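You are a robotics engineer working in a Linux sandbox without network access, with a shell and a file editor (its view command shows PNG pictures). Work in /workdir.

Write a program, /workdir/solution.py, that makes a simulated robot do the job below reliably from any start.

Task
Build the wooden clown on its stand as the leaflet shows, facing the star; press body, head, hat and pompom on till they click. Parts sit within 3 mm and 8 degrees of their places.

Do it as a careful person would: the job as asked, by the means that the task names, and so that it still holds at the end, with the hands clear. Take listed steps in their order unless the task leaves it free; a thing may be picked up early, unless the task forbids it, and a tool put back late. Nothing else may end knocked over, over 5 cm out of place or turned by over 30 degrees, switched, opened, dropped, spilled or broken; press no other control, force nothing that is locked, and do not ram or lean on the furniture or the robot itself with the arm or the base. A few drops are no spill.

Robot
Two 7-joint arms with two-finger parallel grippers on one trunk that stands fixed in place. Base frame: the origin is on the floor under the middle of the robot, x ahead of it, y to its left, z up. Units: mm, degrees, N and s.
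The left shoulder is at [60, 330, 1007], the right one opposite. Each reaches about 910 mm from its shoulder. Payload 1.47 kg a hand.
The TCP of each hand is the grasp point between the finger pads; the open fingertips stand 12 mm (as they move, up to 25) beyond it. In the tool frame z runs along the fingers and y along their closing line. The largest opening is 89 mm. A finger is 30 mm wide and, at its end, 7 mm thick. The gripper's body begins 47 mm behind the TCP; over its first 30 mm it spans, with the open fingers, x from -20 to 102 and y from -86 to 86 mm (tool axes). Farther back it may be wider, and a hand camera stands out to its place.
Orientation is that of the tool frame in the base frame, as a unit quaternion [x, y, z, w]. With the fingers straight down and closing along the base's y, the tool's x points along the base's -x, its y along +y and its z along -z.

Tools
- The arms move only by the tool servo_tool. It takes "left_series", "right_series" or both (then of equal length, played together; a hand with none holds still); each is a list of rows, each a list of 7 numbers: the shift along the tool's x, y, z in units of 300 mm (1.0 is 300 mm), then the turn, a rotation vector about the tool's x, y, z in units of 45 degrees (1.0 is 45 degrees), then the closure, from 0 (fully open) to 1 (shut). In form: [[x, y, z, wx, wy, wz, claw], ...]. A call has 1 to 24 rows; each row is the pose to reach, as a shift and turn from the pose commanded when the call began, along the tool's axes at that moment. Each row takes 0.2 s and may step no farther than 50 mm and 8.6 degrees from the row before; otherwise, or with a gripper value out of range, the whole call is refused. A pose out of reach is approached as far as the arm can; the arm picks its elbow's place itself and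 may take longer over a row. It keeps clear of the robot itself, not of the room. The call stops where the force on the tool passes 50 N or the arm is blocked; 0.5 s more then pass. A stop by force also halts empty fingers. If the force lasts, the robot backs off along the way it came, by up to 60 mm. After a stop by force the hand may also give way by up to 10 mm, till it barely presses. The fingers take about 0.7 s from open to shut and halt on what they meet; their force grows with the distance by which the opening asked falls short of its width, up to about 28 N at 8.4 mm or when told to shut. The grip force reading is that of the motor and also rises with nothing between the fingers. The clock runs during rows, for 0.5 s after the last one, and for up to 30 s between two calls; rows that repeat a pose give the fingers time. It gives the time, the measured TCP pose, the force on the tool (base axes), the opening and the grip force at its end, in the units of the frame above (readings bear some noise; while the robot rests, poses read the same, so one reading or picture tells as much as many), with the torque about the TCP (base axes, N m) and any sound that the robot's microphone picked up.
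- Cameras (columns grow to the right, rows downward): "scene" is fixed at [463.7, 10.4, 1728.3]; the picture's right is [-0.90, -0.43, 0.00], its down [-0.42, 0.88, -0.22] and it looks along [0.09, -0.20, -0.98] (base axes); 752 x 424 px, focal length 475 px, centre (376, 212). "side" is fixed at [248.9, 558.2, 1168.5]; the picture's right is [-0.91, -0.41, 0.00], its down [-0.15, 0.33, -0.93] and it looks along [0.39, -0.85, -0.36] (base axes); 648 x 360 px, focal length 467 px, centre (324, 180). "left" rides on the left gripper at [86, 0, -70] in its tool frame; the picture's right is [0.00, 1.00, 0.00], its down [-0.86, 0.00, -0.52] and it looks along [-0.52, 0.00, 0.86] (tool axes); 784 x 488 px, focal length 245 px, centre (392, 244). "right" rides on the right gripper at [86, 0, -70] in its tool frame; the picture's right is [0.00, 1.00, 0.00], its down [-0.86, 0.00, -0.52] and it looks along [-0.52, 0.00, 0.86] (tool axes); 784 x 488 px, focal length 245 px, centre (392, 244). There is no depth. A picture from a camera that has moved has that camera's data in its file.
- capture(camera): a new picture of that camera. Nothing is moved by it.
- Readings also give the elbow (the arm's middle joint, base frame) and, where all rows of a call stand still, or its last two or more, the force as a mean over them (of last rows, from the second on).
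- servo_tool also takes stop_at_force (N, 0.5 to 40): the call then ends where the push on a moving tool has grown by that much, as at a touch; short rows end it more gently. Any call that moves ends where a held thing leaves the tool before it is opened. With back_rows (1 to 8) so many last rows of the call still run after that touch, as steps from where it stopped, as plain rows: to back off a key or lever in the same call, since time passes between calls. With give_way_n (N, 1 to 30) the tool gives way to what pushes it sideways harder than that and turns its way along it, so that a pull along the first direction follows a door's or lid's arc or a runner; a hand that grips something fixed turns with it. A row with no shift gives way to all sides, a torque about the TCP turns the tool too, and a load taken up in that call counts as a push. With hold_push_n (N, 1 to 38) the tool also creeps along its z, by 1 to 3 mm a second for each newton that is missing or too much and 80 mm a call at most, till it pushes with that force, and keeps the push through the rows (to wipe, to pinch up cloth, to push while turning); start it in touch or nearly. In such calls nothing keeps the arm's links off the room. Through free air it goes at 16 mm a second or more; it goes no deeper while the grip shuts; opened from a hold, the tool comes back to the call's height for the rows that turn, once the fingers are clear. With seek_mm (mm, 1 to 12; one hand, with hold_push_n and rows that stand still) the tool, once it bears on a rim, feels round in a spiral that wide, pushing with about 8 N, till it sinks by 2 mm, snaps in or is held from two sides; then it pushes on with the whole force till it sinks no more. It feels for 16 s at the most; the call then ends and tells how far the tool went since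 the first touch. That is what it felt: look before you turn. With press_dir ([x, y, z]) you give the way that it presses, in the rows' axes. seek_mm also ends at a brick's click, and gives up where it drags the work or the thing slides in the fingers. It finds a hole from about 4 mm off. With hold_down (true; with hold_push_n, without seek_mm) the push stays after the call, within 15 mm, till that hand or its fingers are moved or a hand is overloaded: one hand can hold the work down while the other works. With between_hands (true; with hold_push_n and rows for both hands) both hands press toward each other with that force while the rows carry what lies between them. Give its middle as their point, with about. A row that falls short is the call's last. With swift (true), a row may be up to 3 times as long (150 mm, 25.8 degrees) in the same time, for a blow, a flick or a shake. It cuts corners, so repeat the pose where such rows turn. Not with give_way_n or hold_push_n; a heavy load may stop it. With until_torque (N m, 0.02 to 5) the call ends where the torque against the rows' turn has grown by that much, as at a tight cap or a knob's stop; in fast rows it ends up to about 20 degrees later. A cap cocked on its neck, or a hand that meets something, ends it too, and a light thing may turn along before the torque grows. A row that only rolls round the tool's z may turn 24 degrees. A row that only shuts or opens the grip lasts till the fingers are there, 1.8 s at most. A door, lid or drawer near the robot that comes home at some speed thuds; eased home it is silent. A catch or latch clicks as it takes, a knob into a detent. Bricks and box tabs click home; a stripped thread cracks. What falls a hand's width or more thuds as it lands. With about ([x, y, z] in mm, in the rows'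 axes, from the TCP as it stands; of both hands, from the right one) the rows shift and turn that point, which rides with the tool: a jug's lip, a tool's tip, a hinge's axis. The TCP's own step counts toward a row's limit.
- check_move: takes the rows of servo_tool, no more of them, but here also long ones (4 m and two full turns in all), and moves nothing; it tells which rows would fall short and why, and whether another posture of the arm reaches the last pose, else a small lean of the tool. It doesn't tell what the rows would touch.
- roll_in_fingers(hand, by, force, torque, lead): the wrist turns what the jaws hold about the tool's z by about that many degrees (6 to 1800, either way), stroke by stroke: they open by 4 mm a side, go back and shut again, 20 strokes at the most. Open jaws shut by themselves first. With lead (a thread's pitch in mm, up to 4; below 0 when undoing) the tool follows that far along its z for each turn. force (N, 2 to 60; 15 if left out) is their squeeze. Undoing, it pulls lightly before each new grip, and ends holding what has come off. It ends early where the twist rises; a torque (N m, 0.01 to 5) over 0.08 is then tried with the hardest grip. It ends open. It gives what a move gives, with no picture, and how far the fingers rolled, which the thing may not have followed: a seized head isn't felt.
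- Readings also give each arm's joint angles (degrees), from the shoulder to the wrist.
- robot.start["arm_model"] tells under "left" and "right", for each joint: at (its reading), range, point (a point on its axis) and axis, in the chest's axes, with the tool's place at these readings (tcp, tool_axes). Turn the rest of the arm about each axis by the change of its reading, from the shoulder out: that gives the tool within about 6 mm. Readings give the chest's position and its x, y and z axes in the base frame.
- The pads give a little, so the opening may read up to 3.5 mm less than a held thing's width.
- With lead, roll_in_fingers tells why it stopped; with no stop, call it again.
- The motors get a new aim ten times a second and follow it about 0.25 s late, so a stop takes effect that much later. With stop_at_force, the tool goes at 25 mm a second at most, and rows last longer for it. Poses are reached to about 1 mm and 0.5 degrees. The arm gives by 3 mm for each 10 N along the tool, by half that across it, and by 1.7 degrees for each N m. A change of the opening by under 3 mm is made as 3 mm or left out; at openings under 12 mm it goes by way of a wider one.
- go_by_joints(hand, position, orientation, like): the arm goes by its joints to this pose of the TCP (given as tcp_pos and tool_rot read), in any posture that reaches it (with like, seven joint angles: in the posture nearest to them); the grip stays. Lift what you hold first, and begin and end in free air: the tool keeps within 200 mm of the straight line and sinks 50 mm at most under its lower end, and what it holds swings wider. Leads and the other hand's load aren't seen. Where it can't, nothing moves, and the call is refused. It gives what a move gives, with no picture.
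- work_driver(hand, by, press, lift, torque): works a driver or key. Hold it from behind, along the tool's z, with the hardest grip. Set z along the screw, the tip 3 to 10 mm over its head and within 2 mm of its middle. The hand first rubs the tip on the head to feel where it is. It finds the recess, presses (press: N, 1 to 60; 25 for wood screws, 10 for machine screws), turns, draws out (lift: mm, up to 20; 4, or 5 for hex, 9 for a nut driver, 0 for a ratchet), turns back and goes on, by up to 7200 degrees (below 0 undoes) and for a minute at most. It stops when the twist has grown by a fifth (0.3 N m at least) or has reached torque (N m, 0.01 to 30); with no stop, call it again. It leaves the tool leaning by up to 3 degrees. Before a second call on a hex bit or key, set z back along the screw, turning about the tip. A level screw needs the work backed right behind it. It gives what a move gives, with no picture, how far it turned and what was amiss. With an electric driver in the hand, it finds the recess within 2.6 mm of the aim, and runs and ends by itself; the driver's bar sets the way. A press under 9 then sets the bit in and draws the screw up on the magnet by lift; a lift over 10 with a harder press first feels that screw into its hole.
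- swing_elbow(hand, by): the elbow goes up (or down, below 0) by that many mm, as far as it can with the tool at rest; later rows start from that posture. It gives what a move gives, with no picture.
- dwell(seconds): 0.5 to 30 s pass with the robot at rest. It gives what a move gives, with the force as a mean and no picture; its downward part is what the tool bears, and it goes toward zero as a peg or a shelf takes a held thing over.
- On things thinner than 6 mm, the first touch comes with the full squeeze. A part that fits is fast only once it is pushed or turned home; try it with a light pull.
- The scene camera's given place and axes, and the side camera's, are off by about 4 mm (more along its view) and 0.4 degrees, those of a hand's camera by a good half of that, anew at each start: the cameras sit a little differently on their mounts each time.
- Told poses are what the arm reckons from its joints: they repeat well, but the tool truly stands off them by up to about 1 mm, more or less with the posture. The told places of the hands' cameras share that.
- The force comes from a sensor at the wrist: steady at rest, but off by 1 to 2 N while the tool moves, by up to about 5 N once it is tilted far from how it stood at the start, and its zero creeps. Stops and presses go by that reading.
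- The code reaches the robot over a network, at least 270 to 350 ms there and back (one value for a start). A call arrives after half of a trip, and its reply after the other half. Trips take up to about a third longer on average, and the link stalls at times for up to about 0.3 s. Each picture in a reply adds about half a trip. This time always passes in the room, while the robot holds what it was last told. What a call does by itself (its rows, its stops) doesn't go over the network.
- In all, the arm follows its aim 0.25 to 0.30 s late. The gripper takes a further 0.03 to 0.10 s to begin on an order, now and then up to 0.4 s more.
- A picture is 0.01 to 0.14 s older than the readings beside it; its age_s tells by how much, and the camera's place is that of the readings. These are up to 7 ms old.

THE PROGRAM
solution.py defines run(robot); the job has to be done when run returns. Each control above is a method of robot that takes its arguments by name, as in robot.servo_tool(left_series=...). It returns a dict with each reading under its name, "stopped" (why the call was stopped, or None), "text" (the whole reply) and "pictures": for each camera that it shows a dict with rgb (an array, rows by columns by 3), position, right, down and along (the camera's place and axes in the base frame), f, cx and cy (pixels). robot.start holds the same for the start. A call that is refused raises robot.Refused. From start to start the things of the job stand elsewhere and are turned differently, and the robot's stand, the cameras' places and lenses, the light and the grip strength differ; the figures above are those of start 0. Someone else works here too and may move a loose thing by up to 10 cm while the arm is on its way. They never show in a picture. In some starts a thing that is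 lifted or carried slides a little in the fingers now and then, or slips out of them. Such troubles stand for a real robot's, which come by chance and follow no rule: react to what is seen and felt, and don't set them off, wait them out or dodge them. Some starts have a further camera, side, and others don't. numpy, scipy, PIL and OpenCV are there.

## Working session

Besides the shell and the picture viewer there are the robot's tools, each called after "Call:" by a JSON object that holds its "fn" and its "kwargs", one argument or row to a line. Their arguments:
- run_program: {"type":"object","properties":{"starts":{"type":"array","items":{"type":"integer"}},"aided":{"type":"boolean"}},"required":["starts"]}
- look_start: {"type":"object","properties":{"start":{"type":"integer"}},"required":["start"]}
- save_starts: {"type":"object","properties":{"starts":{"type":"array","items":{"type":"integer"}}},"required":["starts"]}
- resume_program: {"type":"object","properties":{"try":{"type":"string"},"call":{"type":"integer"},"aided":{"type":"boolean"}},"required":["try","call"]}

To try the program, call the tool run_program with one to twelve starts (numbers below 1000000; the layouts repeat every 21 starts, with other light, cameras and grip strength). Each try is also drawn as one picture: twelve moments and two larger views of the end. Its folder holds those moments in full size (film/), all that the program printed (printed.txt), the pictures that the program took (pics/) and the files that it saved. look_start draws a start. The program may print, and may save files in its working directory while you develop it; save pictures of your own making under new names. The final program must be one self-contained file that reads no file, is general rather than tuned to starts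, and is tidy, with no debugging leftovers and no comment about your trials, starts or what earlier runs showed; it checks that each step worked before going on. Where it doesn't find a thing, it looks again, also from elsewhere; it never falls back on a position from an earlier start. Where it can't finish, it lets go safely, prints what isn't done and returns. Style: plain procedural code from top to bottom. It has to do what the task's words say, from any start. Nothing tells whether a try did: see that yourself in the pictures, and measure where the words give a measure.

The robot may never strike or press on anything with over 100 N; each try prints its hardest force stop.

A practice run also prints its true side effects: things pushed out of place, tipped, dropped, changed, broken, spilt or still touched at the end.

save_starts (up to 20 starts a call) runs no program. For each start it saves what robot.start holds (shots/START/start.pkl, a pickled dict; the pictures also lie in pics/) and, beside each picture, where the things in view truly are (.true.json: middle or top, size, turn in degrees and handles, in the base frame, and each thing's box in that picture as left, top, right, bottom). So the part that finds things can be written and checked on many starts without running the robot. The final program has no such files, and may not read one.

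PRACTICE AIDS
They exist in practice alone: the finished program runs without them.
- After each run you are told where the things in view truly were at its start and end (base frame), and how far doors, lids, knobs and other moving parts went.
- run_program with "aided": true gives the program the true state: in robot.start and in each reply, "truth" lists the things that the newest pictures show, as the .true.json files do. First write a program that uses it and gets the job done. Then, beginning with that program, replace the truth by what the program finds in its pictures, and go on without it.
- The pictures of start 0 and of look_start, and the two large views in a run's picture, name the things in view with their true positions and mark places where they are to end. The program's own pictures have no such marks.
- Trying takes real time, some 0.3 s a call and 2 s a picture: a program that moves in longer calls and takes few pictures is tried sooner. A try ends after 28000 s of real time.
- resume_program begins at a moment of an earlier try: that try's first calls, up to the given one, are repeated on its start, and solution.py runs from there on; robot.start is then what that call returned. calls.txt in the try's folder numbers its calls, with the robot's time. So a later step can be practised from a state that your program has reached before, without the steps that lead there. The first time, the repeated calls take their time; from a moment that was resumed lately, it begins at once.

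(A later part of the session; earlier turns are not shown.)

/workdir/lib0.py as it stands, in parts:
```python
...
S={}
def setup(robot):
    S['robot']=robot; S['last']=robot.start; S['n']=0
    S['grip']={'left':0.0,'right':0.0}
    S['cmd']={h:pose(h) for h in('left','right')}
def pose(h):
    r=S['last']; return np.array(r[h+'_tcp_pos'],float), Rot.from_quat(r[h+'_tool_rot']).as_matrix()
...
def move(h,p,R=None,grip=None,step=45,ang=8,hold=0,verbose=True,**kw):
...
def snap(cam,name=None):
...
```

Call:
{"fn": "run_program", "kwargs": {
  "starts": [0],
  "aided": true
}}

```text
start 0: the program ran to its end; ended at 127 s after 77 calls; force stops 0; side effects: none; picture: runs/003_start0/film.png
truly, at the start (base frame, mm): doll stand middle [660.0, -175.0, 777.0], turned -168.0 degrees; clown shoe middle [775.0, -90.0, 747.0], turned 135.0 degrees; ankle frill middle [559.0, -165.0, 744.0], turned 176.0 degrees; striped leg bead middle [650.0, 77.0, 752.0], turned -154.0 degrees; clown arm middle [504.0, -75.0, 745.0], turned -81.0 degrees; clown shoe middle [739.0, -407.0, 747.0], turned 143.0 degrees; ankle frill middle [565.0, -252.0, 744.0], turned 79.0 degrees; striped leg bead middle [513.0, -242.0, 752.0], turned -79.0 degrees; clown arm middle [568.0, 100.0, 745.0], turned 151.0 degrees; neck ruff middle [546.0, -413.0, 744.0], turned -92.0 degrees; yarn hair ring middle [740.0, -287.0, 744.0], turned -79.0 degrees; wooden balloon middle [725.0, 17.0, 801.0], turned -90.0 degrees; clown body middle [677.0, -62.0, 759.0], turned 81.0 degrees; clown head middle [631.0, -269.0, 756.0], turned 119.0 degrees; clown hat middle [541.0, -330.0, 756.0], turned 13.0 degrees; pompom middle [663.0, -442.0, 748.0], turned -4.0 degrees
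truly, at the end (base frame, mm): doll stand middle [660.0, -175.0, 777.0], turned -168.0 degrees; clown shoe middle [775.0, -90.0, 747.0], turned 135.0 degrees; ankle frill middle [559.0, -165.0, 744.0], turned 176.0 degrees; striped leg bead middle [650.0, 77.0, 752.0], turned -154.0 degrees; clown arm middle [504.0, -75.0, 745.0], turned -81.0 degrees; clown shoe middle [739.0, -407.0, 747.0], turned 143.0 degrees; ankle frill middle [565.0, -252.0, 744.0], turned 79.0 degrees; striped leg bead middle [513.0, -242.0, 752.0], turned -79.0 degrees; clown arm middle [568.0, 100.0, 745.0], turned 151.0 degrees; neck ruff middle [546.0, -413.0, 744.0], turned -92.0 degrees; yarn hair ring middle [740.0, -287.0, 744.0], turned -79.0 degrees; wooden balloon middle [725.0, 17.0, 801.0], turned -90.0 degrees; clown body middle [677.0, -62.0, 759.0], turned 81.0 degrees; clown head middle [631.0, -269.0, 756.0], turned 119.0 degrees; clown hat middle [541.0, -330.0, 756.0], turned 13.0 degrees; pompom middle [663.0, -442.0, 748.0], turned -4.0 degrees
: [[1.0, 0.0, 0.0], [0.0, 1.0, 0.0], [0.0, 0.0, 1.0]]
hardest press of base, trunk or arm so far: 42 N
stops so far: 6
stopped in row 3 (right hand): the arm was blocked (forearm on something outside); the commanded pose is now the measured one
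right t 123.7 at [ 627.4 -385.4  879.3] err [-65.6  56.6  79.3] 0.84 F [0.2, -0.1, 0.2] w 88.7 0.0 q [-53.9, 42.0, 62.5, 97.0, -40.6, 67.4, -160.0] stopped in row 3 (right hand): the arm was blocked (forearm on something outside); the commanded pose is now the measured one []
time: 123.7
left_tcp_pos: [399.5, 297.1, 1079.8]
left_tool_rot: [0.0, 1.0, 0.0, 0.0]
left_force: [0.4, 0.0, 0.2]
left_moment: [-0.02, 0.05, -0.01]
left_width: 88.7
left_grasp_force: 0.1
left_joint angles: [25.6, -27.8, -15.3, 123.6, -7.1, 83.4, -167.1]
left_elbow: [-16.9, 381.9, 1290.0]
right_tcp_pos: [627.4, -385.4, 879.3]
right_tool_rot: [0.002, 1.0, -0.005, -0.005]
right_force: [0.2, -0.1, 0.2]
right_moment: [0.0, 0.03, 0.0]
right_width: 88.7
right_grasp_force: 0.0
right_joint angles: [-53.9, 42.0, 62.5, 97.0, -40.6, 67.4, -160.0]
right_elbow: [223.9, -474.8, 1209.0]
right joints allow a turn about the tool's z of: [360.0, -20.0]
the right forearm leant on something, up to 37 N
chest position: [-0.2, 0.2, 1007.0]
chest axes: [[1.0, 0.0, 0.0003], [0.0, 1.0, -0.0003], [-0.0003, 0.0003, 1.0]]
hardest press of base, trunk or arm so far: 42 N
stops so far: 7
stopped in row 3 (right hand): the arm was blocked (forearm on something outside); the commanded pose is now the measured one
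time: 126.4
left_tcp_pos: [399.9, 296.6, 1079.8]
left_tool_rot: [0.0, 1.0, 0.0, 0.0]
left_force: [0.2, 0.1, 0.2]
left_moment: [-0.04, 0.02, 0.0]
left_width: 88.7
left_grasp_force: 0.0
left_joint angles: [25.6, -27.7, -15.2, 123.6, -7.1, 83.4, -167.1]
left_elbow: [-16.9, 381.9, 1290.0]
right_tcp_pos: [631.7, -387.6, 880.9]
right_tool_rot: [0.001, 1.0, -0.006, -0.003]
right_force: [0.0, -0.2, 0.1]
right_moment: [0.02, -0.01, 0.01]
right_width: 88.7
right_grasp_force: 0.1
right_joint angles: [-50.3, 38.8, 56.9, 96.3, -36.1, 65.4, -163.0]
right_elbow: [224.9, -460.1, 1217.1]
right joints allow a turn about the tool's z of: [360.0, -20.0]
the right forearm leant on something, up to 43 N
chest position: [-0.0, -0.1, 1007.0]
chest axes: [[1.0, 0.0, 0.0], [0.0, 1.0, 0.0], [0.0, 0.0, 1.0]]
hardest press of base, trunk or arm so far: 42 N
stops so far: 8
stopped in row 2 (right hand): the arm was blocked (forearm on something outside); the commanded pose is now the measured one
```

```bash
cd /workdir; grep -E "^right t|^\{" runs/003_start0/printed.txt | cut -c1-220; python3 - <<'E'
from PIL import Image
W=Image.new('RGB',(784*2,488*3))
for i,k in enumerate((0,1,2,3,4,5)):
    W.paste(Image.open(f'runs/003_start0/leaf{k}.png').rotate(180),((i%2)*784,(i//2)*488))
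W.save('/tmp/a.png')
E
ls runs/003_start0
```

```text
{'name': 'doll stand', 'centre': [660.0, -175.0, 777.0], 'size': [112.0, 84.0, 74.0], 'yaw': -168.0, 'tilt': 0, 'foot_top_z': [740.0, 814.0]}
right t 4.8 at [ 599.6 -200.6  999.8] err [-0.4 -0.6 -0.2] 0.23 F [-0.1, -0.2, 0.1] w 88.7 0.0 q [72.8, -4.1, -57.2, 124.9, -21.7, 29.9, -149.0] None []
right t 29.4 at [ 650.  -199.8  949.2] err [ 0.   0.2 -0.8] 0.26 F [0.1, 0.2, 0.1] w 88.7 0.0 q [-15.6, 32.0, 37.9, 83.0, -20.1, 71.7, -155.9] None []
right t 32.9 at [ 689.5 -175.9  836. ] err [-0.5 -0.9  1. ] 0.28 F [-0.1, 0.3, 0.2] w 88.7 0.1 q [-8.5, 47.4, 33.0, 76.6, -26.7, 63.5, -152.4] None []
right t 37.8 at [ 742.5 -135.8  898.6] err [-62.5 -45.8  63.6] 0.11 F [-0.3, 0.3, -0.1] w 88.7 0.1 q [9.8, 67.1, 27.1, 26.0, -24.8, 89.4, -158.8] None []
right t 45.4 at [ 588.3 -164.4  834.2] err [-0.7  0.6 -0.8] 0.36 F [0.0, 0.0, 0.3] w 88.7 0.0 q [-24.2, 34.6, 48.1, 105.5, -31.3, 54.0, -141.8] None []
right t 51.4 at [665.6  42.2 889.7] err [-14.4 -34.8  59.7] 0.11 F [0.1, 0.1, 0.1] w 88.7 0.1 q [24.5, 68.4, 32.1, 26.0, -29.7, 89.3, -142.1] None []
right t 57.4 at [533.7 -72.8 829.9] err [-0.3  2.2 -0.1] 0.43 F [0.0, 0.0, 0.2] w 88.7 0.1 q [-12.0, 30.8, 45.1, 109.8, -27.6, 50.7, -132.8] None []
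right t 65.6 at [ 768.  -404.9  798.3] err [-1.   2.1 -1.7] 0.38 F [0.1, 0.6, 0.0] w 88.7 0.1 q [-26.7, 83.1, 80.3, 38.9, -78.0, 89.6, -168.5] None []
right t 71.6 at [ 593.9 -250.9  834.3] err [-1.1  1.1 -0.7] 0.23 F [0.4, 0.1, 0.3] w 88.7 0.1 q [-53.0, 64.7, 83.0, 105.1, -66.7, 77.6, -132.1] None []
right t 76.8 at [ 541.9 -238.1  893.9] err [-1.1  3.9 93.9] 0.26 F [-0.1, 0.1, -0.3] w 88.7 0.1 q [-61.1, 58.5, 92.9, 114.1, -60.0, 80.1, -129.0] stopped in row 2 (right hand): the arm was blocked; the commanded pose is 
right t 84.0 at [597.9 100.7 832.4] err [-0.1  0.7  2.4] 0.41 F [0.0, -0.2, 0.1] w 88.7 0.1 q [9.7, 72.4, 70.0, 55.5, -63.9, 84.2, -119.4] None []
right t 92.1 at [ 577.7 -282.2  897.3] err [  1.7 130.8  97.3] 2.57 F [0.1, -0.2, 0.3] w 88.7 0.0 q [-61.2, 51.0, 85.1, 108.2, -53.3, 74.6, -142.2] stopped in row 2 (right hand): the arm was blocked (forearm on something
right t 98.6 at [ 769.6 -287.6  799.8] err [-0.4 -0.6 -0.2] 0.26 F [0.0, 0.0, 0.4] w 88.7 0.0 q [-14.8, 73.2, 52.7, 42.8, -50.9, 79.6, -161.4] None []
right t 106.3 at [705.6 -61.9 829.8] err [-1.4  0.1 -0.2] 0.2 F [0.0, 0.2, 0.1] w 88.7 0.0 q [0.0, 68.5, 55.6, 50.3, -51.3, 80.2, -139.8] None []
right t 113.0 at [ 658.8 -269.2  835.2] err [-2.2 -0.2  0.2] 0.2 F [-0.3, 0.0, 0.0] w 88.7 0.2 q [-38.9, 53.3, 62.6, 90.1, -50.2, 68.3, -145.8] None []
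right t 118.2 at [ 567.7 -329.2  832.3] err [-3.3  0.8 32.3] 0.34 F [0.3, 0.0, 0.2] w 88.7 0.1 q [-61.9, 42.5, 70.6, 115.1, -48.1, 59.1, -147.3] stopped in row 3 (right hand): the arm was blocked; the commanded pose is n
right t 123.7 at [ 627.4 -385.4  879.3] err [-65.6  56.6  79.3] 0.84 F [0.2, -0.1, 0.2] w 88.7 0.0 q [-53.9, 42.0, 62.5, 97.0, -40.6, 67.4, -160.0] stopped in row 3 (right hand): the arm was blocked (forearm on something
arm4.json
arm4.png
arm8.json
arm8.png
bead3.json
bead3.png
bead7.json
bead7.png
body12.json
body12.png
calls.txt
film
film.png
frill2.json
frill2.png
frill6.json
frill6.png
hat14.json
hat14.png
head13.json
head13.png
leaf0.json
leaf0.png
leaf1.json
leaf1.png
leaf2.json
leaf2.png
leaf3.json
leaf3.png
leaf4.json
leaf4.png
leaf5.json
leaf5.png
leaf6.json
leaf6.png
pics
pompom15.json
pompom15.png
printed.txt
ring10.json
ring10.png
ruff9.json
ruff9.png
shoe1.json
shoe1.png
shoe5.json
shoe5.png
solution.py
stand0.json
stand0.png
```

View /tmp/a.png

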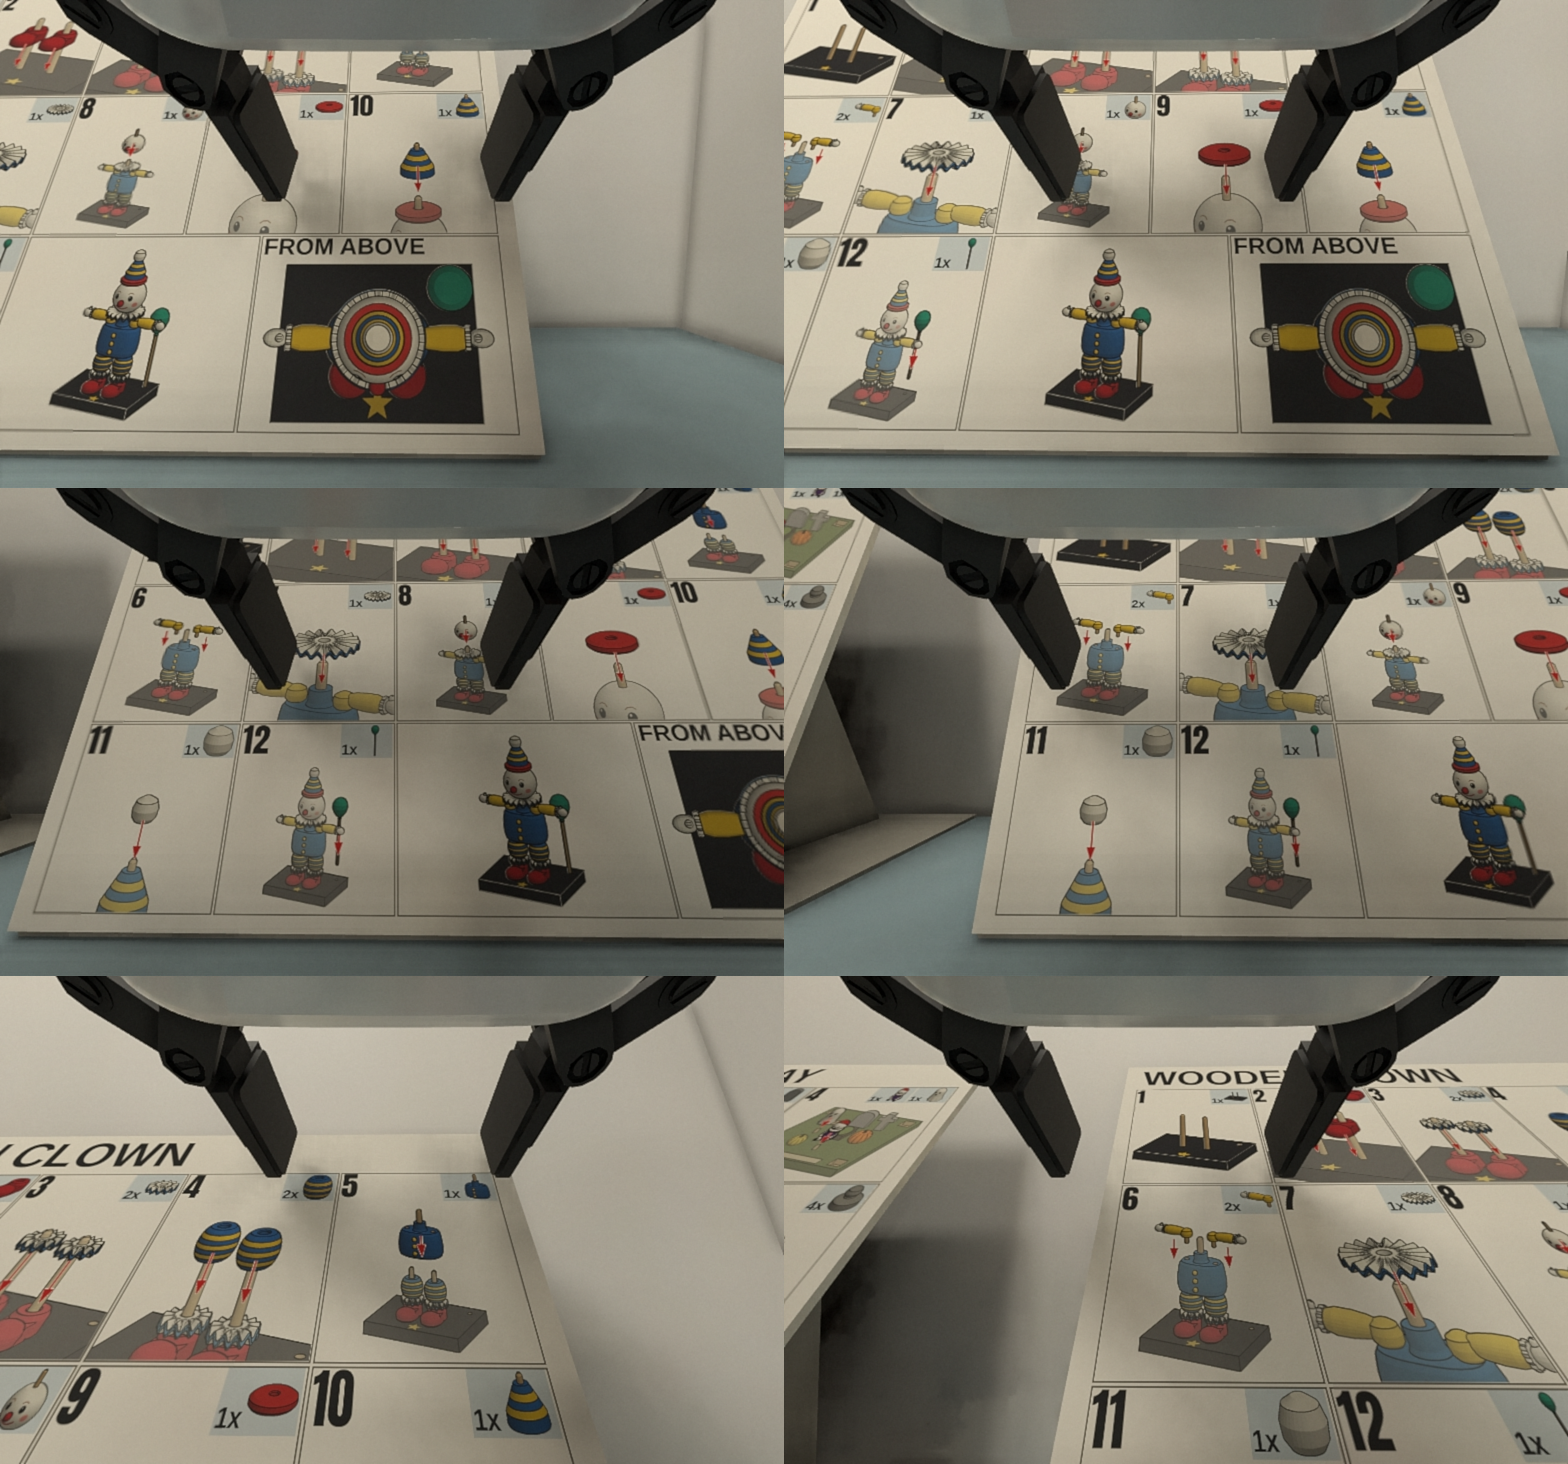

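View /workdir/runs/003_start0/film.png

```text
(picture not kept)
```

```bash
cd /workdir; python3 - <<'E'
from PIL import Image
W=Image.new('RGB',(784*2,488*3))
for i,k in enumerate(('stand0','arm4','arm8','body12','head13','shoe5')):
    W.paste(Image.open(f'runs/003_start0/{k}.png'),((i%2)*784,(i//2)*488))
W.save('/tmp/a.png')
E
```

```text
(no output)
```

View /tmp/a.png

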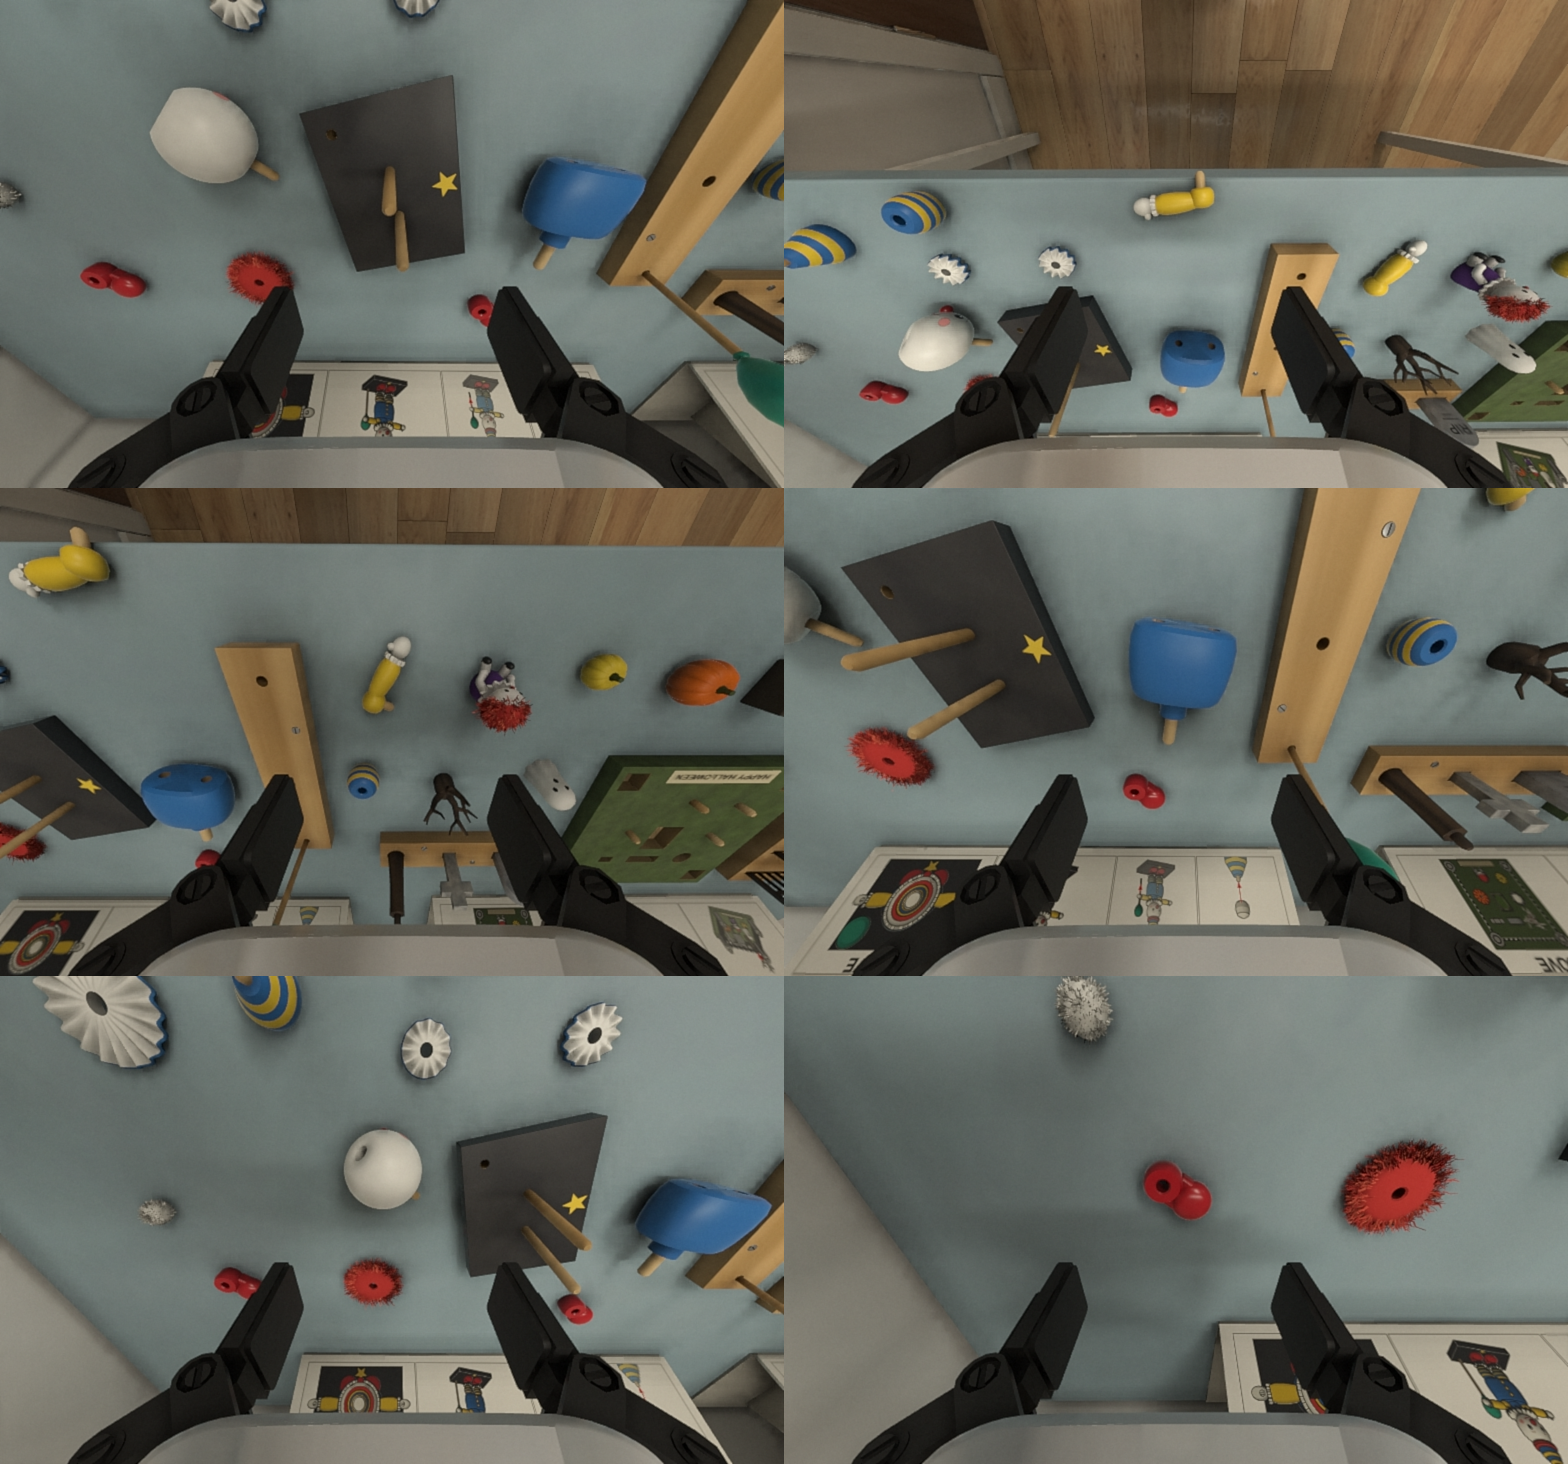

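```bash
cd /workdir
cat > kin.py <<'E'
import numpy as np
from scipy.spatial.transform import Rotation as Rot
ARM={}
def load_arms(start):
    for h in('left','right'):
        m=start['arm_model'][h]; c=np.array(start['chest position'])
        ax=np.array(m['axis'],float); ax/=np.linalg.norm(ax,axis=1)[:,None]
        T=np.eye(4); T[:3,:3]=Rot.from_matrix(np.array(m['tool_axes']).T).as_matrix(); T[:3,3]=np.array(m['tcp'])+c
        K=np.array([np.cross(np.eye(3),a) for a in ax])
        ARM[h]=dict(at=np.array(m['at']),axis=ax,point=np.array(m['point'])+c,T=T,K=K,K2=K@K,lo=np.array(m['range'])[:,0],hi=np.array(m['range'])[:,1])
def fk(h,q):
    a=ARM[h]; q=np.atleast_2d(q); n=len(q)
    d=np.radians(q-a['at']); R=np.tile(np.eye(3),(n,1,1)); t=np.zeros((n,3))
    P=np.zeros((n,7,3));W=np.zeros((n,7,3))
    for i in range(7):
        P[:,i]=R@a['point'][i]+t; W[:,i]=R@a['axis'][i]
        R=R@(np.eye(3)+np.sin(d[:,i])[:,None,None]*a['K'][i]+(1-np.cos(d[:,i]))[:,None,None]*a['K2'][i])
        t=P[:,i]-R@a['point'][i]
    T=np.tile(np.eye(4),(n,1,1)); T[:,:3,:3]=R@a['T'][:3,:3]; T[:,:3,3]=R@a['T'][:3,3]+t
    return T,P,W
def ik(h,T,q0=None,iters=40,pull=0.3):
    a=ARM[h]; T=T.reshape(-1,4,4); n=len(T)
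    if q0 is None:
        s=1 if h=='right' else -1
        d=T[:,:3,3]-200*T[:,:3,2]-a['point'][0]
        az=np.degrees(np.arctan2(d[:,1],d[:,0]))
        q=np.tile([0.,30,0,80,0,45,0],(n,1)); q[:,0]=s*az
        T0=fk(h,q)[0]; D=np.swapaxes(T0[:,:3,:3],1,2)@T[:,:3,:3]
        T1,P,W=fk(h,q); sg=np.sign(np.sum(W[:,6]*T1[:,:3,2],1))
        q[:,6]=np.clip(sg*np.degrees(np.arctan2(D[:,1,0]-D[:,0,1],D[:,0,0]+D[:,1,1])),-165,165)
    else: q=np.array(np.broadcast_to(q0,(n,7)),float)
    for it in range(iters):
        F,P,W=fk(h,q)
        e=np.concatenate([(T[:,:3,3]-F[:,:3,3])/250,Rot.from_matrix(T[:,:3,:3]@np.swapaxes(F[:,:3,:3],1,2)).as_rotvec()],1)
        J=np.swapaxes(np.concatenate([np.cross(W,F[:,None,:3,3]-P)/250,W],2),1,2)
        Ji=np.swapaxes(J,1,2)@np.linalg.inv(J@np.swapaxes(J,1,2)+np.eye(6)*(0.01 if it<iters-8 else 1e-4))
        z=np.zeros((n,7))
        if it<iters-8: z[:,2]=-pull*np.radians(q[:,2]); z[:,4]=-0.3*pull*np.radians(q[:,4])
        dq=np.degrees((Ji@(e-(J@z[...,None])[...,0])[...,None])[...,0]+z)
        dq*=np.minimum(1,20/(np.abs(dq).max(1)+1e-9))[:,None]
        lo=a['lo']+5; lo[3]=33
        q=np.clip(q+dq,lo,a['hi']-5)
    F=fk(h,q)[0]
    ok=(np.linalg.norm(T[:,:3,3]-F[:,:3,3],axis=1)<1)&(np.linalg.norm(T[:,:3,:3]-F[:,:3,:3],axis=(1,2))<0.01)
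    return q,ok
def aim(az,tilt,roll=0):
    return Rot.from_euler('ZYZ',[az,-tilt,0],degrees=True).as_matrix()@np.diag([1.,-1,-1])@Rot.from_euler('z',roll,degrees=True).as_matrix()
def frame(p,R=np.eye(3)):
    T=np.eye(4);T[:3,:3]=R;T[:3,3]=p;return T
E
python3 - <<'E'
from kin import *
import pickle,time
st=pickle.load(open('shots/0/start.pkl','rb')); load_arms(st)
np.set_printoptions(precision=2,suppress=True,linewidth=160)
print(fk('right',[-38.9, 53.3, 62.6, 90.1, -50.2, 68.3, -145.8])[0][0], '658.8 -269.2  835.2')
print(fk('right',[33.8, 71.5, -43.5, 37.5, -2.7, 11.7, -133.8])[0][0], '907.6  -40.4 1037.2')
print(aim(0,45))
for h in('left','right'):
  for p in ([700,-100,760],[700,-100,940],[660,-175,800],[830,-400,760],[500,-100,760]):
    s=ARM[h]['point'][0]; az=np.degrees(np.arctan2(p[1]-s[1],p[0]-s[0]))
    for t in (0,20,45,70,90):
        q,ok=ik(h,frame(p,aim(az,t)))
        print(h,p,t,ok,q[0])
for s in range(20):
    st=pickle.load(open(f'shots/{s}/start.pkl','rb')); print(s,st['right_elbow'],st['right_joint angles'],st['left_joint angles'])
E
```

```text
[[  -1.      0.      0.    659.04]
 [   0.      1.     -0.   -269.69]
 [  -0.     -0.     -1.    835.48]
 [   0.      0.      0.      1.  ]] 658.8 -269.2  835.2
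[[  -0.31   -0.      0.95  907.73]
 [  -0.      1.      0.    -40.49]
 [  -0.95    0.     -0.31 1038.28]
 [   0.      0.      0.      1.  ]] 907.6  -40.4 1037.2
[[ 0.71  0.    0.71]
 [ 0.   -1.    0.  ]
 [ 0.71  0.   -0.71]]
left [700, -100, 760] 0 [False] [33.9  88.45 -0.02 33.    0.01 94.82  0.01]
left [700, -100, 760] 20 [ True] [33.9  63.88 -0.   59.36 -0.01 36.75  0.01]
left [700, -100, 760] 45 [ True] [33.9  59.17 -0.   84.78  0.   -8.96  0.  ]
left [700, -100, 760] 70 [ True] [ 33.89  71.92   0.    82.41  -0.   -44.33   0.  ]
left [700, -100, 760] 90 [ True] [ 33.9   91.48  -0.    59.78  -0.01 -61.26   0.01]
left [700, -100, 940] 0 [False] [ 33.89  93.01  -0.03  33.     0.03 143.17   0.02]
left [700, -100, 940] 20 [ True] [33.9  52.32 -0.   50.21 -0.01 57.47  0.01]
left [700, -100, 940] 45 [ True] [33.9  38.2  -0.   88.77 -0.01  8.02  0.01]
left [700, -100, 940] 70 [ True] [ 33.89  44.76   0.    97.87  -0.   -32.64   0.  ]
left [700, -100, 940] 90 [ True] [ 33.89  58.76  -0.    89.42  -0.   -58.18   0.  ]
left [660, -175, 800] 0 [False] [ 40.09  88.23  -0.02  33.     0.01 108.08   0.01]
left [660, -175, 800] 20 [ True] [40.09 64.23 -0.   51.89 -0.01 43.88  0.01]
left [660, -175, 800] 45 [ True] [40.09 55.94 -0.   82.91 -0.   -3.85  0.  ]
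left [660, -175, 800] 70 [ True] [ 40.09  67.04   0.    83.49  -0.   -40.53   0.  ]
left [660, -175, 800] 90 [ True] [ 40.09  85.18  -0.    64.23  -0.01 -59.41   0.01]
left [830, -400, 760] 0 [False] [ 22.42 113.    21.48  33.   104.08 166.39 137.5 ]
left [830, -400, 760] 20 [False] [ 43.24 113.    -0.72  33.     1.72 173.     1.22]
left [830, -400, 760] 45 [False] [43.47 86.94  0.   36.83 -0.01 47.51  0.  ]
left [830, -400, 760] 70 [False] [ 43.48 103.96   0.05  33.    -0.03   9.22  -0.02]
left [830, -400, 760] 90 [False] [ 44.47 113.     3.4   33.    -0.29   6.52  -3.08]
left [500, -100, 760] 0 [ True] [44.34 42.75 -0.   90.79 -0.01 46.46  0.01]
left [500, -100, 760] 20 [ True] [ 44.34  35.36  -0.   112.71  -0.    11.92   0.01]
left [500, -100, 760] 45 [ True] [ 44.34  40.63  -0.   125.71   0.   -31.34   0.  ]
left [500, -100, 760] 70 [ True] [ 44.34  58.59   0.   121.03  -0.   -69.63   0.  ]
left [500, -100, 760] 90 [False] [ 44.34  75.85   0.   105.18  -0.   -90.     0.  ]
right [700, -100, 760] 0 [ True] [19.78 56.53 -0.   65.86 -0.   57.61  0.01]
right [700, -100, 760] 20 [ True] [19.79 44.9  -0.   94.9  -0.01 20.2   0.01]
right [700, -100, 760] 45 [ True] [ 19.79  47.04  -0.01 110.67   0.01 -22.7   -0.  ]
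right [700, -100, 760] 70 [ True] [ 19.79  62.47  -0.   107.13   0.01 -59.59  -0.  ]
right [700, -100, 760] 90 [ True] [ 19.79  79.66   0.    90.37   0.   -80.03  -0.01]
right [700, -100, 940] 0 [ True] [19.79 48.34 -0.   50.46 -0.01 81.2   0.01]
right [700, -100, 940] 20 [ True] [19.79 28.47 -0.   89.74 -0.01 41.79  0.01]
right [700, -100, 940] 45 [ True] [ 19.8   22.57  -0.02 114.24  -0.02  -1.8    0.02]
right [700, -100, 940] 70 [ True] [ 19.79  32.44  -0.   121.37   0.02 -43.81  -0.01]
right [700, -100, 940] 90 [ True] [ 19.79  47.8    0.   113.93   0.01 -71.73  -0.01]
right [660, -175, 800] 0 [ True] [14.5  39.64 -0.   88.83 -0.   51.54  0.01]
right [660, -175, 800] 20 [ True] [ 14.51  30.79  -0.   112.01  -0.01  17.21   0.02]
right [660, -175, 800] 45 [ True] [ 14.51  34.12  -0.01 127.1    0.02 -26.22  -0.  ]
right [660, -175, 800] 70 [ True] [ 14.51  51.24  -0.   124.89   0.01 -66.13  -0.  ]
right [660, -175, 800] 90 [ True] [ 14.51  68.47   0.   110.93   0.01 -89.4   -0.  ]
right [830, -400, 760] 0 [False] [-5.18 90.41 -0.01 33.    0.   96.9   0.01]
right [830, -400, 760] 20 [ True] [-5.18 64.56 -0.   58.09 -0.01 37.35  0.01]
right [830, -400, 760] 45 [ True] [-5.17 59.53 -0.01 84.04  0.   -8.57  0.01]
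right [830, -400, 760] 70 [ True] [ -5.17  72.21  -0.    81.71   0.01 -43.92  -0.01]
right [830, -400, 760] 90 [ True] [ -5.17  91.92   0.    58.77   0.   -60.69  -0.01]
right [500, -100, 760] 0 [ True] [ 27.62  24.47  -0.   122.56  -0.    32.97   0.01]
right [500, -100, 760] 20 [ True] [ 27.63  20.71  -0.01 139.67  -0.01  -0.38   0.02]
right [500, -100, 760] 45 [ True] [ 27.63  32.58  -0.   149.29   0.02 -46.87   0.01]
right [500, -100, 760] 70 [ True] [ 27.63  57.04   0.   141.56   0.02 -88.6    0.01]
right [500, -100, 760] 90 [False] [ 27.69  75.85  -0.05 128.45   0.07 -90.     0.08]
0 [51.0, -447.0, 1280.1] [64.1, -27.5, -56.1, 124.8, -23.6, 72.9, -161.4] [37.1, -6.2, 4.8, 105.0, 0.5, 81.2, -138.1]
1 [59.9, -253.0, 1294.9] [-66.5, -22.1, 35.3, 118.8, 12.8, 79.9, 144.5] [26.5, 7.1, 12.9, 92.4, -1.6, 80.6, -140.4]
2 [63.0, -423.1, 1290.1] [68.2, -23.9, -45.5, 124.6, -17.5, 73.4, -149.6] [46.9, -19.7, -10.5, 119.4, -3.6, 80.0, -142.4]
3 [58.0, -235.0, 1289.2] [-64.3, -23.8, 49.5, 120.2, 18.4, 76.5, 158.2] [32.4, -6.5, 9.3, 109.9, 1.1, 76.4, -138.6]
4 [79.1, -268.1, 1297.8] [-65.6, -15.5, 53.9, 117.1, 12.9, 72.7, 163.3] [32.7, -9.2, 7.3, 112.5, 1.2, 76.6, -140.4]
5 [-13.1, -361.0, 1293.9] [20.3, -25.6, -4.2, 124.2, -1.8, 81.4, -163.2] [47.5, -11.6, -19.2, 112.4, -3.8, 78.6, -150.5]
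6 [-15.0, -363.1, 1292.9] [20.5, -26.1, -4.6, 123.0, -2.1, 83.1, -163.4] [39.7, -14.8, -13.8, 114.9, -3.6, 79.6, -153.1]
7 [13.2, -411.0, 1289.0] [42.6, -26.3, -31.8, 123.1, -13.8, 80.1, -163.8] [29.2, 0.6, 4.9, 108.4, -0.1, 71.0, -146.0]
8 [134.0, -210.0, 1269.0] [-99.8, -27.0, 87.8, 106.3, 27.9, 76.5, 160.7] [60.6, -19.6, -21.3, 118.5, -7.1, 79.9, -138.3]
9 [-26.0, -367.0, 1290.2] [20.3, -28.4, -5.8, 128.4, -2.8, 79.9, -164.3] [60.7, -21.4, -21.8, 120.0, -7.9, 80.0, -138.4]
10 [-7.1, -144.0, 1230.0] [-59.5, -48.5, 43.6, 119.9, 31.6, 98.3, 157.9] [28.3, -3.0, 3.4, 106.8, 0.2, 76.2, -148.4]
11 [7.9, -363.0, 1298.1] [23.8, -21.8, -9.6, 119.3, -3.6, 82.3, -164.6] [39.4, -13.1, -13.8, 123.7, -3.3, 69.1, -152.8]
12 [-9.0, -466.1, 1263.1] [53.2, -39.2, -29.9, 126.2, -18.3, 89.1, -150.5] [33.1, -10.9, 5.4, 107.7, 1.0, 83.2, -141.6]
13 [131.1, -214.9, 1272.1] [-98.6, -25.8, 86.9, 109.1, 26.8, 74.2, 160.0] [-1.9, 8.6, -30.9, 99.7, 4.6, 72.9, 146.1]
14 [37.9, -172.0, 1258.0] [-66.0, -36.7, 58.2, 126.8, 31.4, 77.0, 158.4] [27.6, -4.3, -10.4, 117.0, -0.8, 67.2, -162.5]
15 [-9.0, -358.0, 1295.1] [19.9, -24.5, -3.3, 125.4, -1.4, 79.2, -162.7] [60.8, -21.6, -21.9, 118.6, -8.0, 81.7, -138.5]
16 [30.9, -165.1, 1252.9] [-65.6, -39.5, 52.7, 128.1, 30.9, 80.0, 153.9] [26.9, 2.7, 8.5, 108.4, -0.3, 69.0, -144.5]
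17 [118.1, -216.9, 1276.0] [-93.1, -24.7, 82.8, 112.2, 25.7, 72.8, 160.9] [38.8, -16.1, -14.8, 125.6, -4.3, 70.1, -153.9]
18 [29.9, -365.9, 1301.0] [28.1, -18.1, -19.4, 130.5, -6.4, 66.7, -167.9] [34.9, -10.8, -8.0, 118.3, -1.8, 72.5, -152.7]
19 [13.1, -370.1, 1298.0] [31.0, -21.8, -10.9, 128.3, -4.1, 73.2, -157.9] [75.8, -18.1, -45.0, 120.6, -13.3, 72.8, -143.8]
```

```bash
cd /workdir; cat > lib1.py <<'E'
def joints(h): return np.array(S['last'][h+'_joint angles'])
def goto(h,p,R,q0=None,verbose=True):
    q,ok=ik(h,frame(p,R),q0)
    if not ok[0]:
        print('no ik',h,p); return False
    t0=S['last']['time']
    try: r=S['robot'].go_by_joints(hand=h,position=[float(v) for v in p],orientation=Rot.from_matrix(R).as_quat().tolist(),like=q[0].tolist())
    except S['robot'].Refused as e:
        print('refused',e); return False
    S['last']=r; S['cmd'][h]=(np.array(p,float),R)
    pm,Rm=pose(h)
    if verbose: print(h,'goto dt',round(r['time']-t0,1),'err',np.round(pm-p,1),round(np.degrees(Rot.from_matrix(Rm.T@R).magnitude()),2),'dq',np.round(joints(h)-q[0],1),r['stopped'])
    if r['stopped']: print(r['text'])
    return True
def truth(robot):
    T=robot.start['truth']; return T
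E
cat > e3.py <<'E'
def run(robot):
    setup(robot); load_arms(robot.start)
    goto('left',[520,120,1000],aim(-30,45))
    goto('right',[520,-200,1000],aim(0,45))
    print(S['last']['text'])
    print(robot.check_move(right_series=[[0.5,0,1.5,0,0,0,0]])['text'])
    print(robot.check_move(right_series=[[0.1,0,0.1,0,0,0,0]])['text'])
    # gripper portraits
    goto('left',[560,60,1000],aim(-60,60))
    for i,(az,t,roll) in enumerate(((30,20,0),(30,20,90),(30,20,-90),(30,20,160))):
        goto('right',[600,-90,930],aim(az,t,roll))
        snap('left',f'grip{i}')
        if i<2:
            for g in (0.5,0.75,1.0):
                move('right',*S['cmd']['right'],grip=g,hold=5)
                snap('left',f'grip{i}_{g}'); snap('right',f'own{i}_{g}')
            move('right',*S['cmd']['right'],grip=0,hold=5)
    goto('left',[450,300,1050],aim(0,30))
    k=0
    for p,az,t,roll in (([650,-150,950],0,45,0),([650,-350,950],0,45,0),([650,-250,950],30,20,0),([650,-250,950],0,10,90),([650,-250,950],0,10,-90),([700,-250,950],0,10,160),([600,-100,900],20,75,0)):
        goto('right',p,aim(az,t,roll)); snap('right',f'cal{k}');k+=1
    goto('right',[620,-250,930],aim(0,30))
    for i,t in enumerate(truth(robot)):
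        c=np.array(t['centre']); nm=t['name'].split()[-1]+str(i)
        if c[1]>30 or 'balloon' in nm: continue
        az=np.degrees(np.arctan2(c[1]+330,c[0]-60))
        z=835 if abs(c[1]+145)<130 and abs(c[0]-700)<100 else 800
        if c[1]>-80: z=880
        for j,(da,tt,back) in enumerate(((0,45,15),(0,70,70))):
            R=aim(az+da,tt); p=np.array([c[0],c[1],z+(15 if j else 0)])-back*np.array([np.cos(np.radians(az)),np.sin(np.radians(az)),0])
            goto('right',p+[0,0,70],R,verbose=False); move('right',p,R)
            snap('right',f'{nm}_{j}')
            move('right',p+[0,0,70],R,verbose=False)
E
cat lib0.py kin.py lib1.py e3.py > solution.py
```

```text
(no output)
```

Call:
{"fn": "run_program", "kwargs": {
  "starts": [12],
  "aided": true
}}

```text
start 12: the program ran to its end; ended at 253 s after 161 calls; force stops 0; side effects: none; picture: runs/004_start12/film.png
truly, at the start (base frame, mm): doll stand middle [700.0, -145.0, 777.0], turned -90.0 degrees; clown shoe middle [776.0, -308.0, 747.0], turned -132.0 degrees; ankle frill middle [650.0, -52.0, 744.0], turned -60.0 degrees; striped leg bead middle [560.0, 121.0, 752.0], turned -8.0 degrees; clown arm middle [613.0, -110.0, 745.0], turned 32.0 degrees; clown shoe middle [805.0, -83.0, 747.0], turned 122.0 degrees; ankle frill middle [565.0, -444.0, 744.0], turned -180.0 degrees; striped leg bead middle [594.0, -215.0, 752.0], turned -74.0 degrees; clown arm middle [747.0, -229.0, 745.0], turned 134.0 degrees; neck ruff middle [626.0, -293.0, 744.0], turned -80.0 degrees; yarn hair ring middle [798.0, -166.0, 744.0], turned -35.0 degrees; wooden balloon middle [725.0, 17.0, 801.0], turned -90.0 degrees; clown body middle [654.0, -451.0, 759.0], turned -116.0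 degrees; clown head middle [560.0, -306.0, 756.0], turned 2.0 degrees; clown hat middle [573.0, -162.0, 756.0], turned 29.0 degrees; pompom middle [693.0, -51.0, 748.0], turned 95.0 degrees
truly, at the end (base frame, mm): doll stand middle [724.0, -126.0, 777.0], turned -90.0 degrees; clown shoe middle [776.0, -308.0, 747.0], turned -132.0 degrees; ankle frill middle [650.0, -52.0, 744.0], turned -60.0 degrees; striped leg bead middle [560.0, 121.0, 752.0], turned -8.0 degrees; clown arm middle [613.0, -110.0, 745.0], turned 32.0 degrees; clown shoe middle [805.0, -83.0, 747.0], turned 122.0 degrees; ankle frill middle [565.0, -444.0, 744.0], turned -180.0 degrees; striped leg bead middle [594.0, -215.0, 752.0], turned -74.0 degrees; clown arm middle [747.0, -229.0, 745.0], turned 134.0 degrees; neck ruff middle [626.0, -293.0, 744.0], turned -80.0 degrees; yarn hair ring middle [798.0, -166.0, 744.0], turned -35.0 degrees; wooden balloon middle [725.0, 17.0, 801.0], turned -90.0 degrees; clown body middle [654.0, -451.0, 759.0], turned -116.0 degrees; clown head middle [560.0, -306.0, 756.0], turned 2.0 degrees; clown hat middle [573.0, -162.0, 756.0], turned 29.0 degrees; pompom middle [693.0, -51.0, 748.0], turned 95.0 degrees
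 496.1 -428.9  815. ] err [-0.6 -0.3  0. ] 0.12 F [-0.2, 0.0, -0.1] w 88.9 0.2 q [-11.6, 45.6, -1.3, 156.4, -0.2, -92.1, 1.0] None []
right t 167.4 at [ 579.7 -218.   800.2] err [0.4 0.2 0.2] 0.12 F [-0.3, 0.2, 0.0] w 88.9 0.1 q [10.1, 25.9, 2.5, 145.4, 1.6, -36.4, -1.9] None []
right t 172.8 at [ 525.5 -229.9  814.7] err [-0.1 -0.2 -0.3] 0.11 F [0.0, 0.0, 0.1] w 88.9 0.0 q [11.9, 44.7, 0.4, 152.2, 0.2, -86.7, -0.2] None []
right t 178.6 at [ 732.5 -231.3  835. ] err [ 0.3 -0.1  0. ] 0.2 F [0.1, 0.4, 0.6] w 88.9 0.1 q [8.4, 35.7, -0.2, 114.5, -0.7, -15.5, 0.6] None []
right t 184.0 at [ 677.6 -239.5  850.3] err [-0.1 -0.3  0.3] 0.11 F [0.2, -0.2, 0.0] w 88.9 0.0 q [8.6, 42.0, -0.4, 128.8, -0.3, -60.8, 0.4] None []
right t 189.2 at [ 612.1 -294.2  800.3] err [ 1.1 -0.2  0.3] 0.21 F [-0.3, -0.4, 0.4] w 88.9 0.0 q [5.0, 27.8, -1.7, 141.2, -1.6, -34.1, 1.7] None []
right t 194.5 at [ 555.2 -297.1  814.4] err [-0.9  0.5 -0.6] 0.3 F [0.1, -0.1, 0.3] w 88.9 0.0 q [3.8, 44.8, 0.0, 148.8, 0.0, -83.7, -0.2] None []
right t 200.6 at [ 783.2 -168.7  834.9] err [-0.2  0.6 -0.1] 0.15 F [-0.5, 0.2, 0.0] w 88.9 0.2 q [12.5, 44.3, 0.4, 98.1, 2.4, -7.4, -2.5] None []
right t 206.2 at [ 729.4 -181.3  849.8] err [-0.3 -0.1 -0.2] 0.23 F [-0.1, 0.0, 0.7] w 88.9 0.1 q [12.4, 47.4, 0.1, 115.2, 0.0, -52.4, 0.2] None []
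right t 211.6 at [ 639.2 -448.3  800.6] err [-0.1 -0.3  0.6] 0.22 F [-0.3, 0.2, 0.8] w 88.9 0.1 q [-11.6, 31.3, -0.1, 133.3, -0.5, -29.8, 0.5] None []
right t 217.2 at [ 584.9 -437.1  815.1] err [-0.5 -0.1  0.1] 0.15 F [0.0, 0.4, 0.3] w 88.9 0.1 q [-11.1, 44.8, -0.5, 142.4, -0.2, -77.2, 0.4] None []
right t 222.8 at [ 545.2 -306.6  800.5] err [0.2 0.1 0.5] 0.18 F [-0.2, 0.1, 0.8] w 88.9 0.1 q [2.5, 22.3, 0.4, 154.3, 0.3, -41.7, -0.4] None []
right t 228.4 at [ 491.1 -309.4  815.7] err [ 1.  -0.   0.7] 0.18 F [-0.7, -0.6, 0.4] w 88.9 0.1 q [-18.7, 49.0, 19.9, 158.8, -2.3, -94.7, -17.1] None []
right t 234.0 at [ 559.3 -166.6  800.1] err [0.6 0.1 0.1] 0.34 F [0.3, -0.3, 0.8] w 88.9 0.0 q [16.7, 25.5, 1.4, 146.7, 0.1, -37.5, -0.6] None []
right t 239.7 at [ 506.2 -183.7  814.9] err [-0.3  0.1 -0.1] 0.08 F [-0.1, 0.2, 0.4] w 88.9 0.0 q [16.6, 44.9, 1.5, 153.1, -0.3, -88.0, -1.1] None []
right t 245.6 at [679.7 -56.5 881.2] err [0.4 0.5 1.2] 0.13 F [0.2, -0.3, 0.4] w 88.9 0.1 q [24.1, 29.1, 0.0, 115.7, 1.3, -9.8, -1.2] None []
right t 250.9 at [628.7 -79.1 895.6] err [-0.2  0.1  0.6] 0.25 F [0.1, -0.4, 0.7] w 88.9 0.0 q [22.1, 33.7, 2.0, 132.4, 0.3, -56.3, -1.1] None []
```

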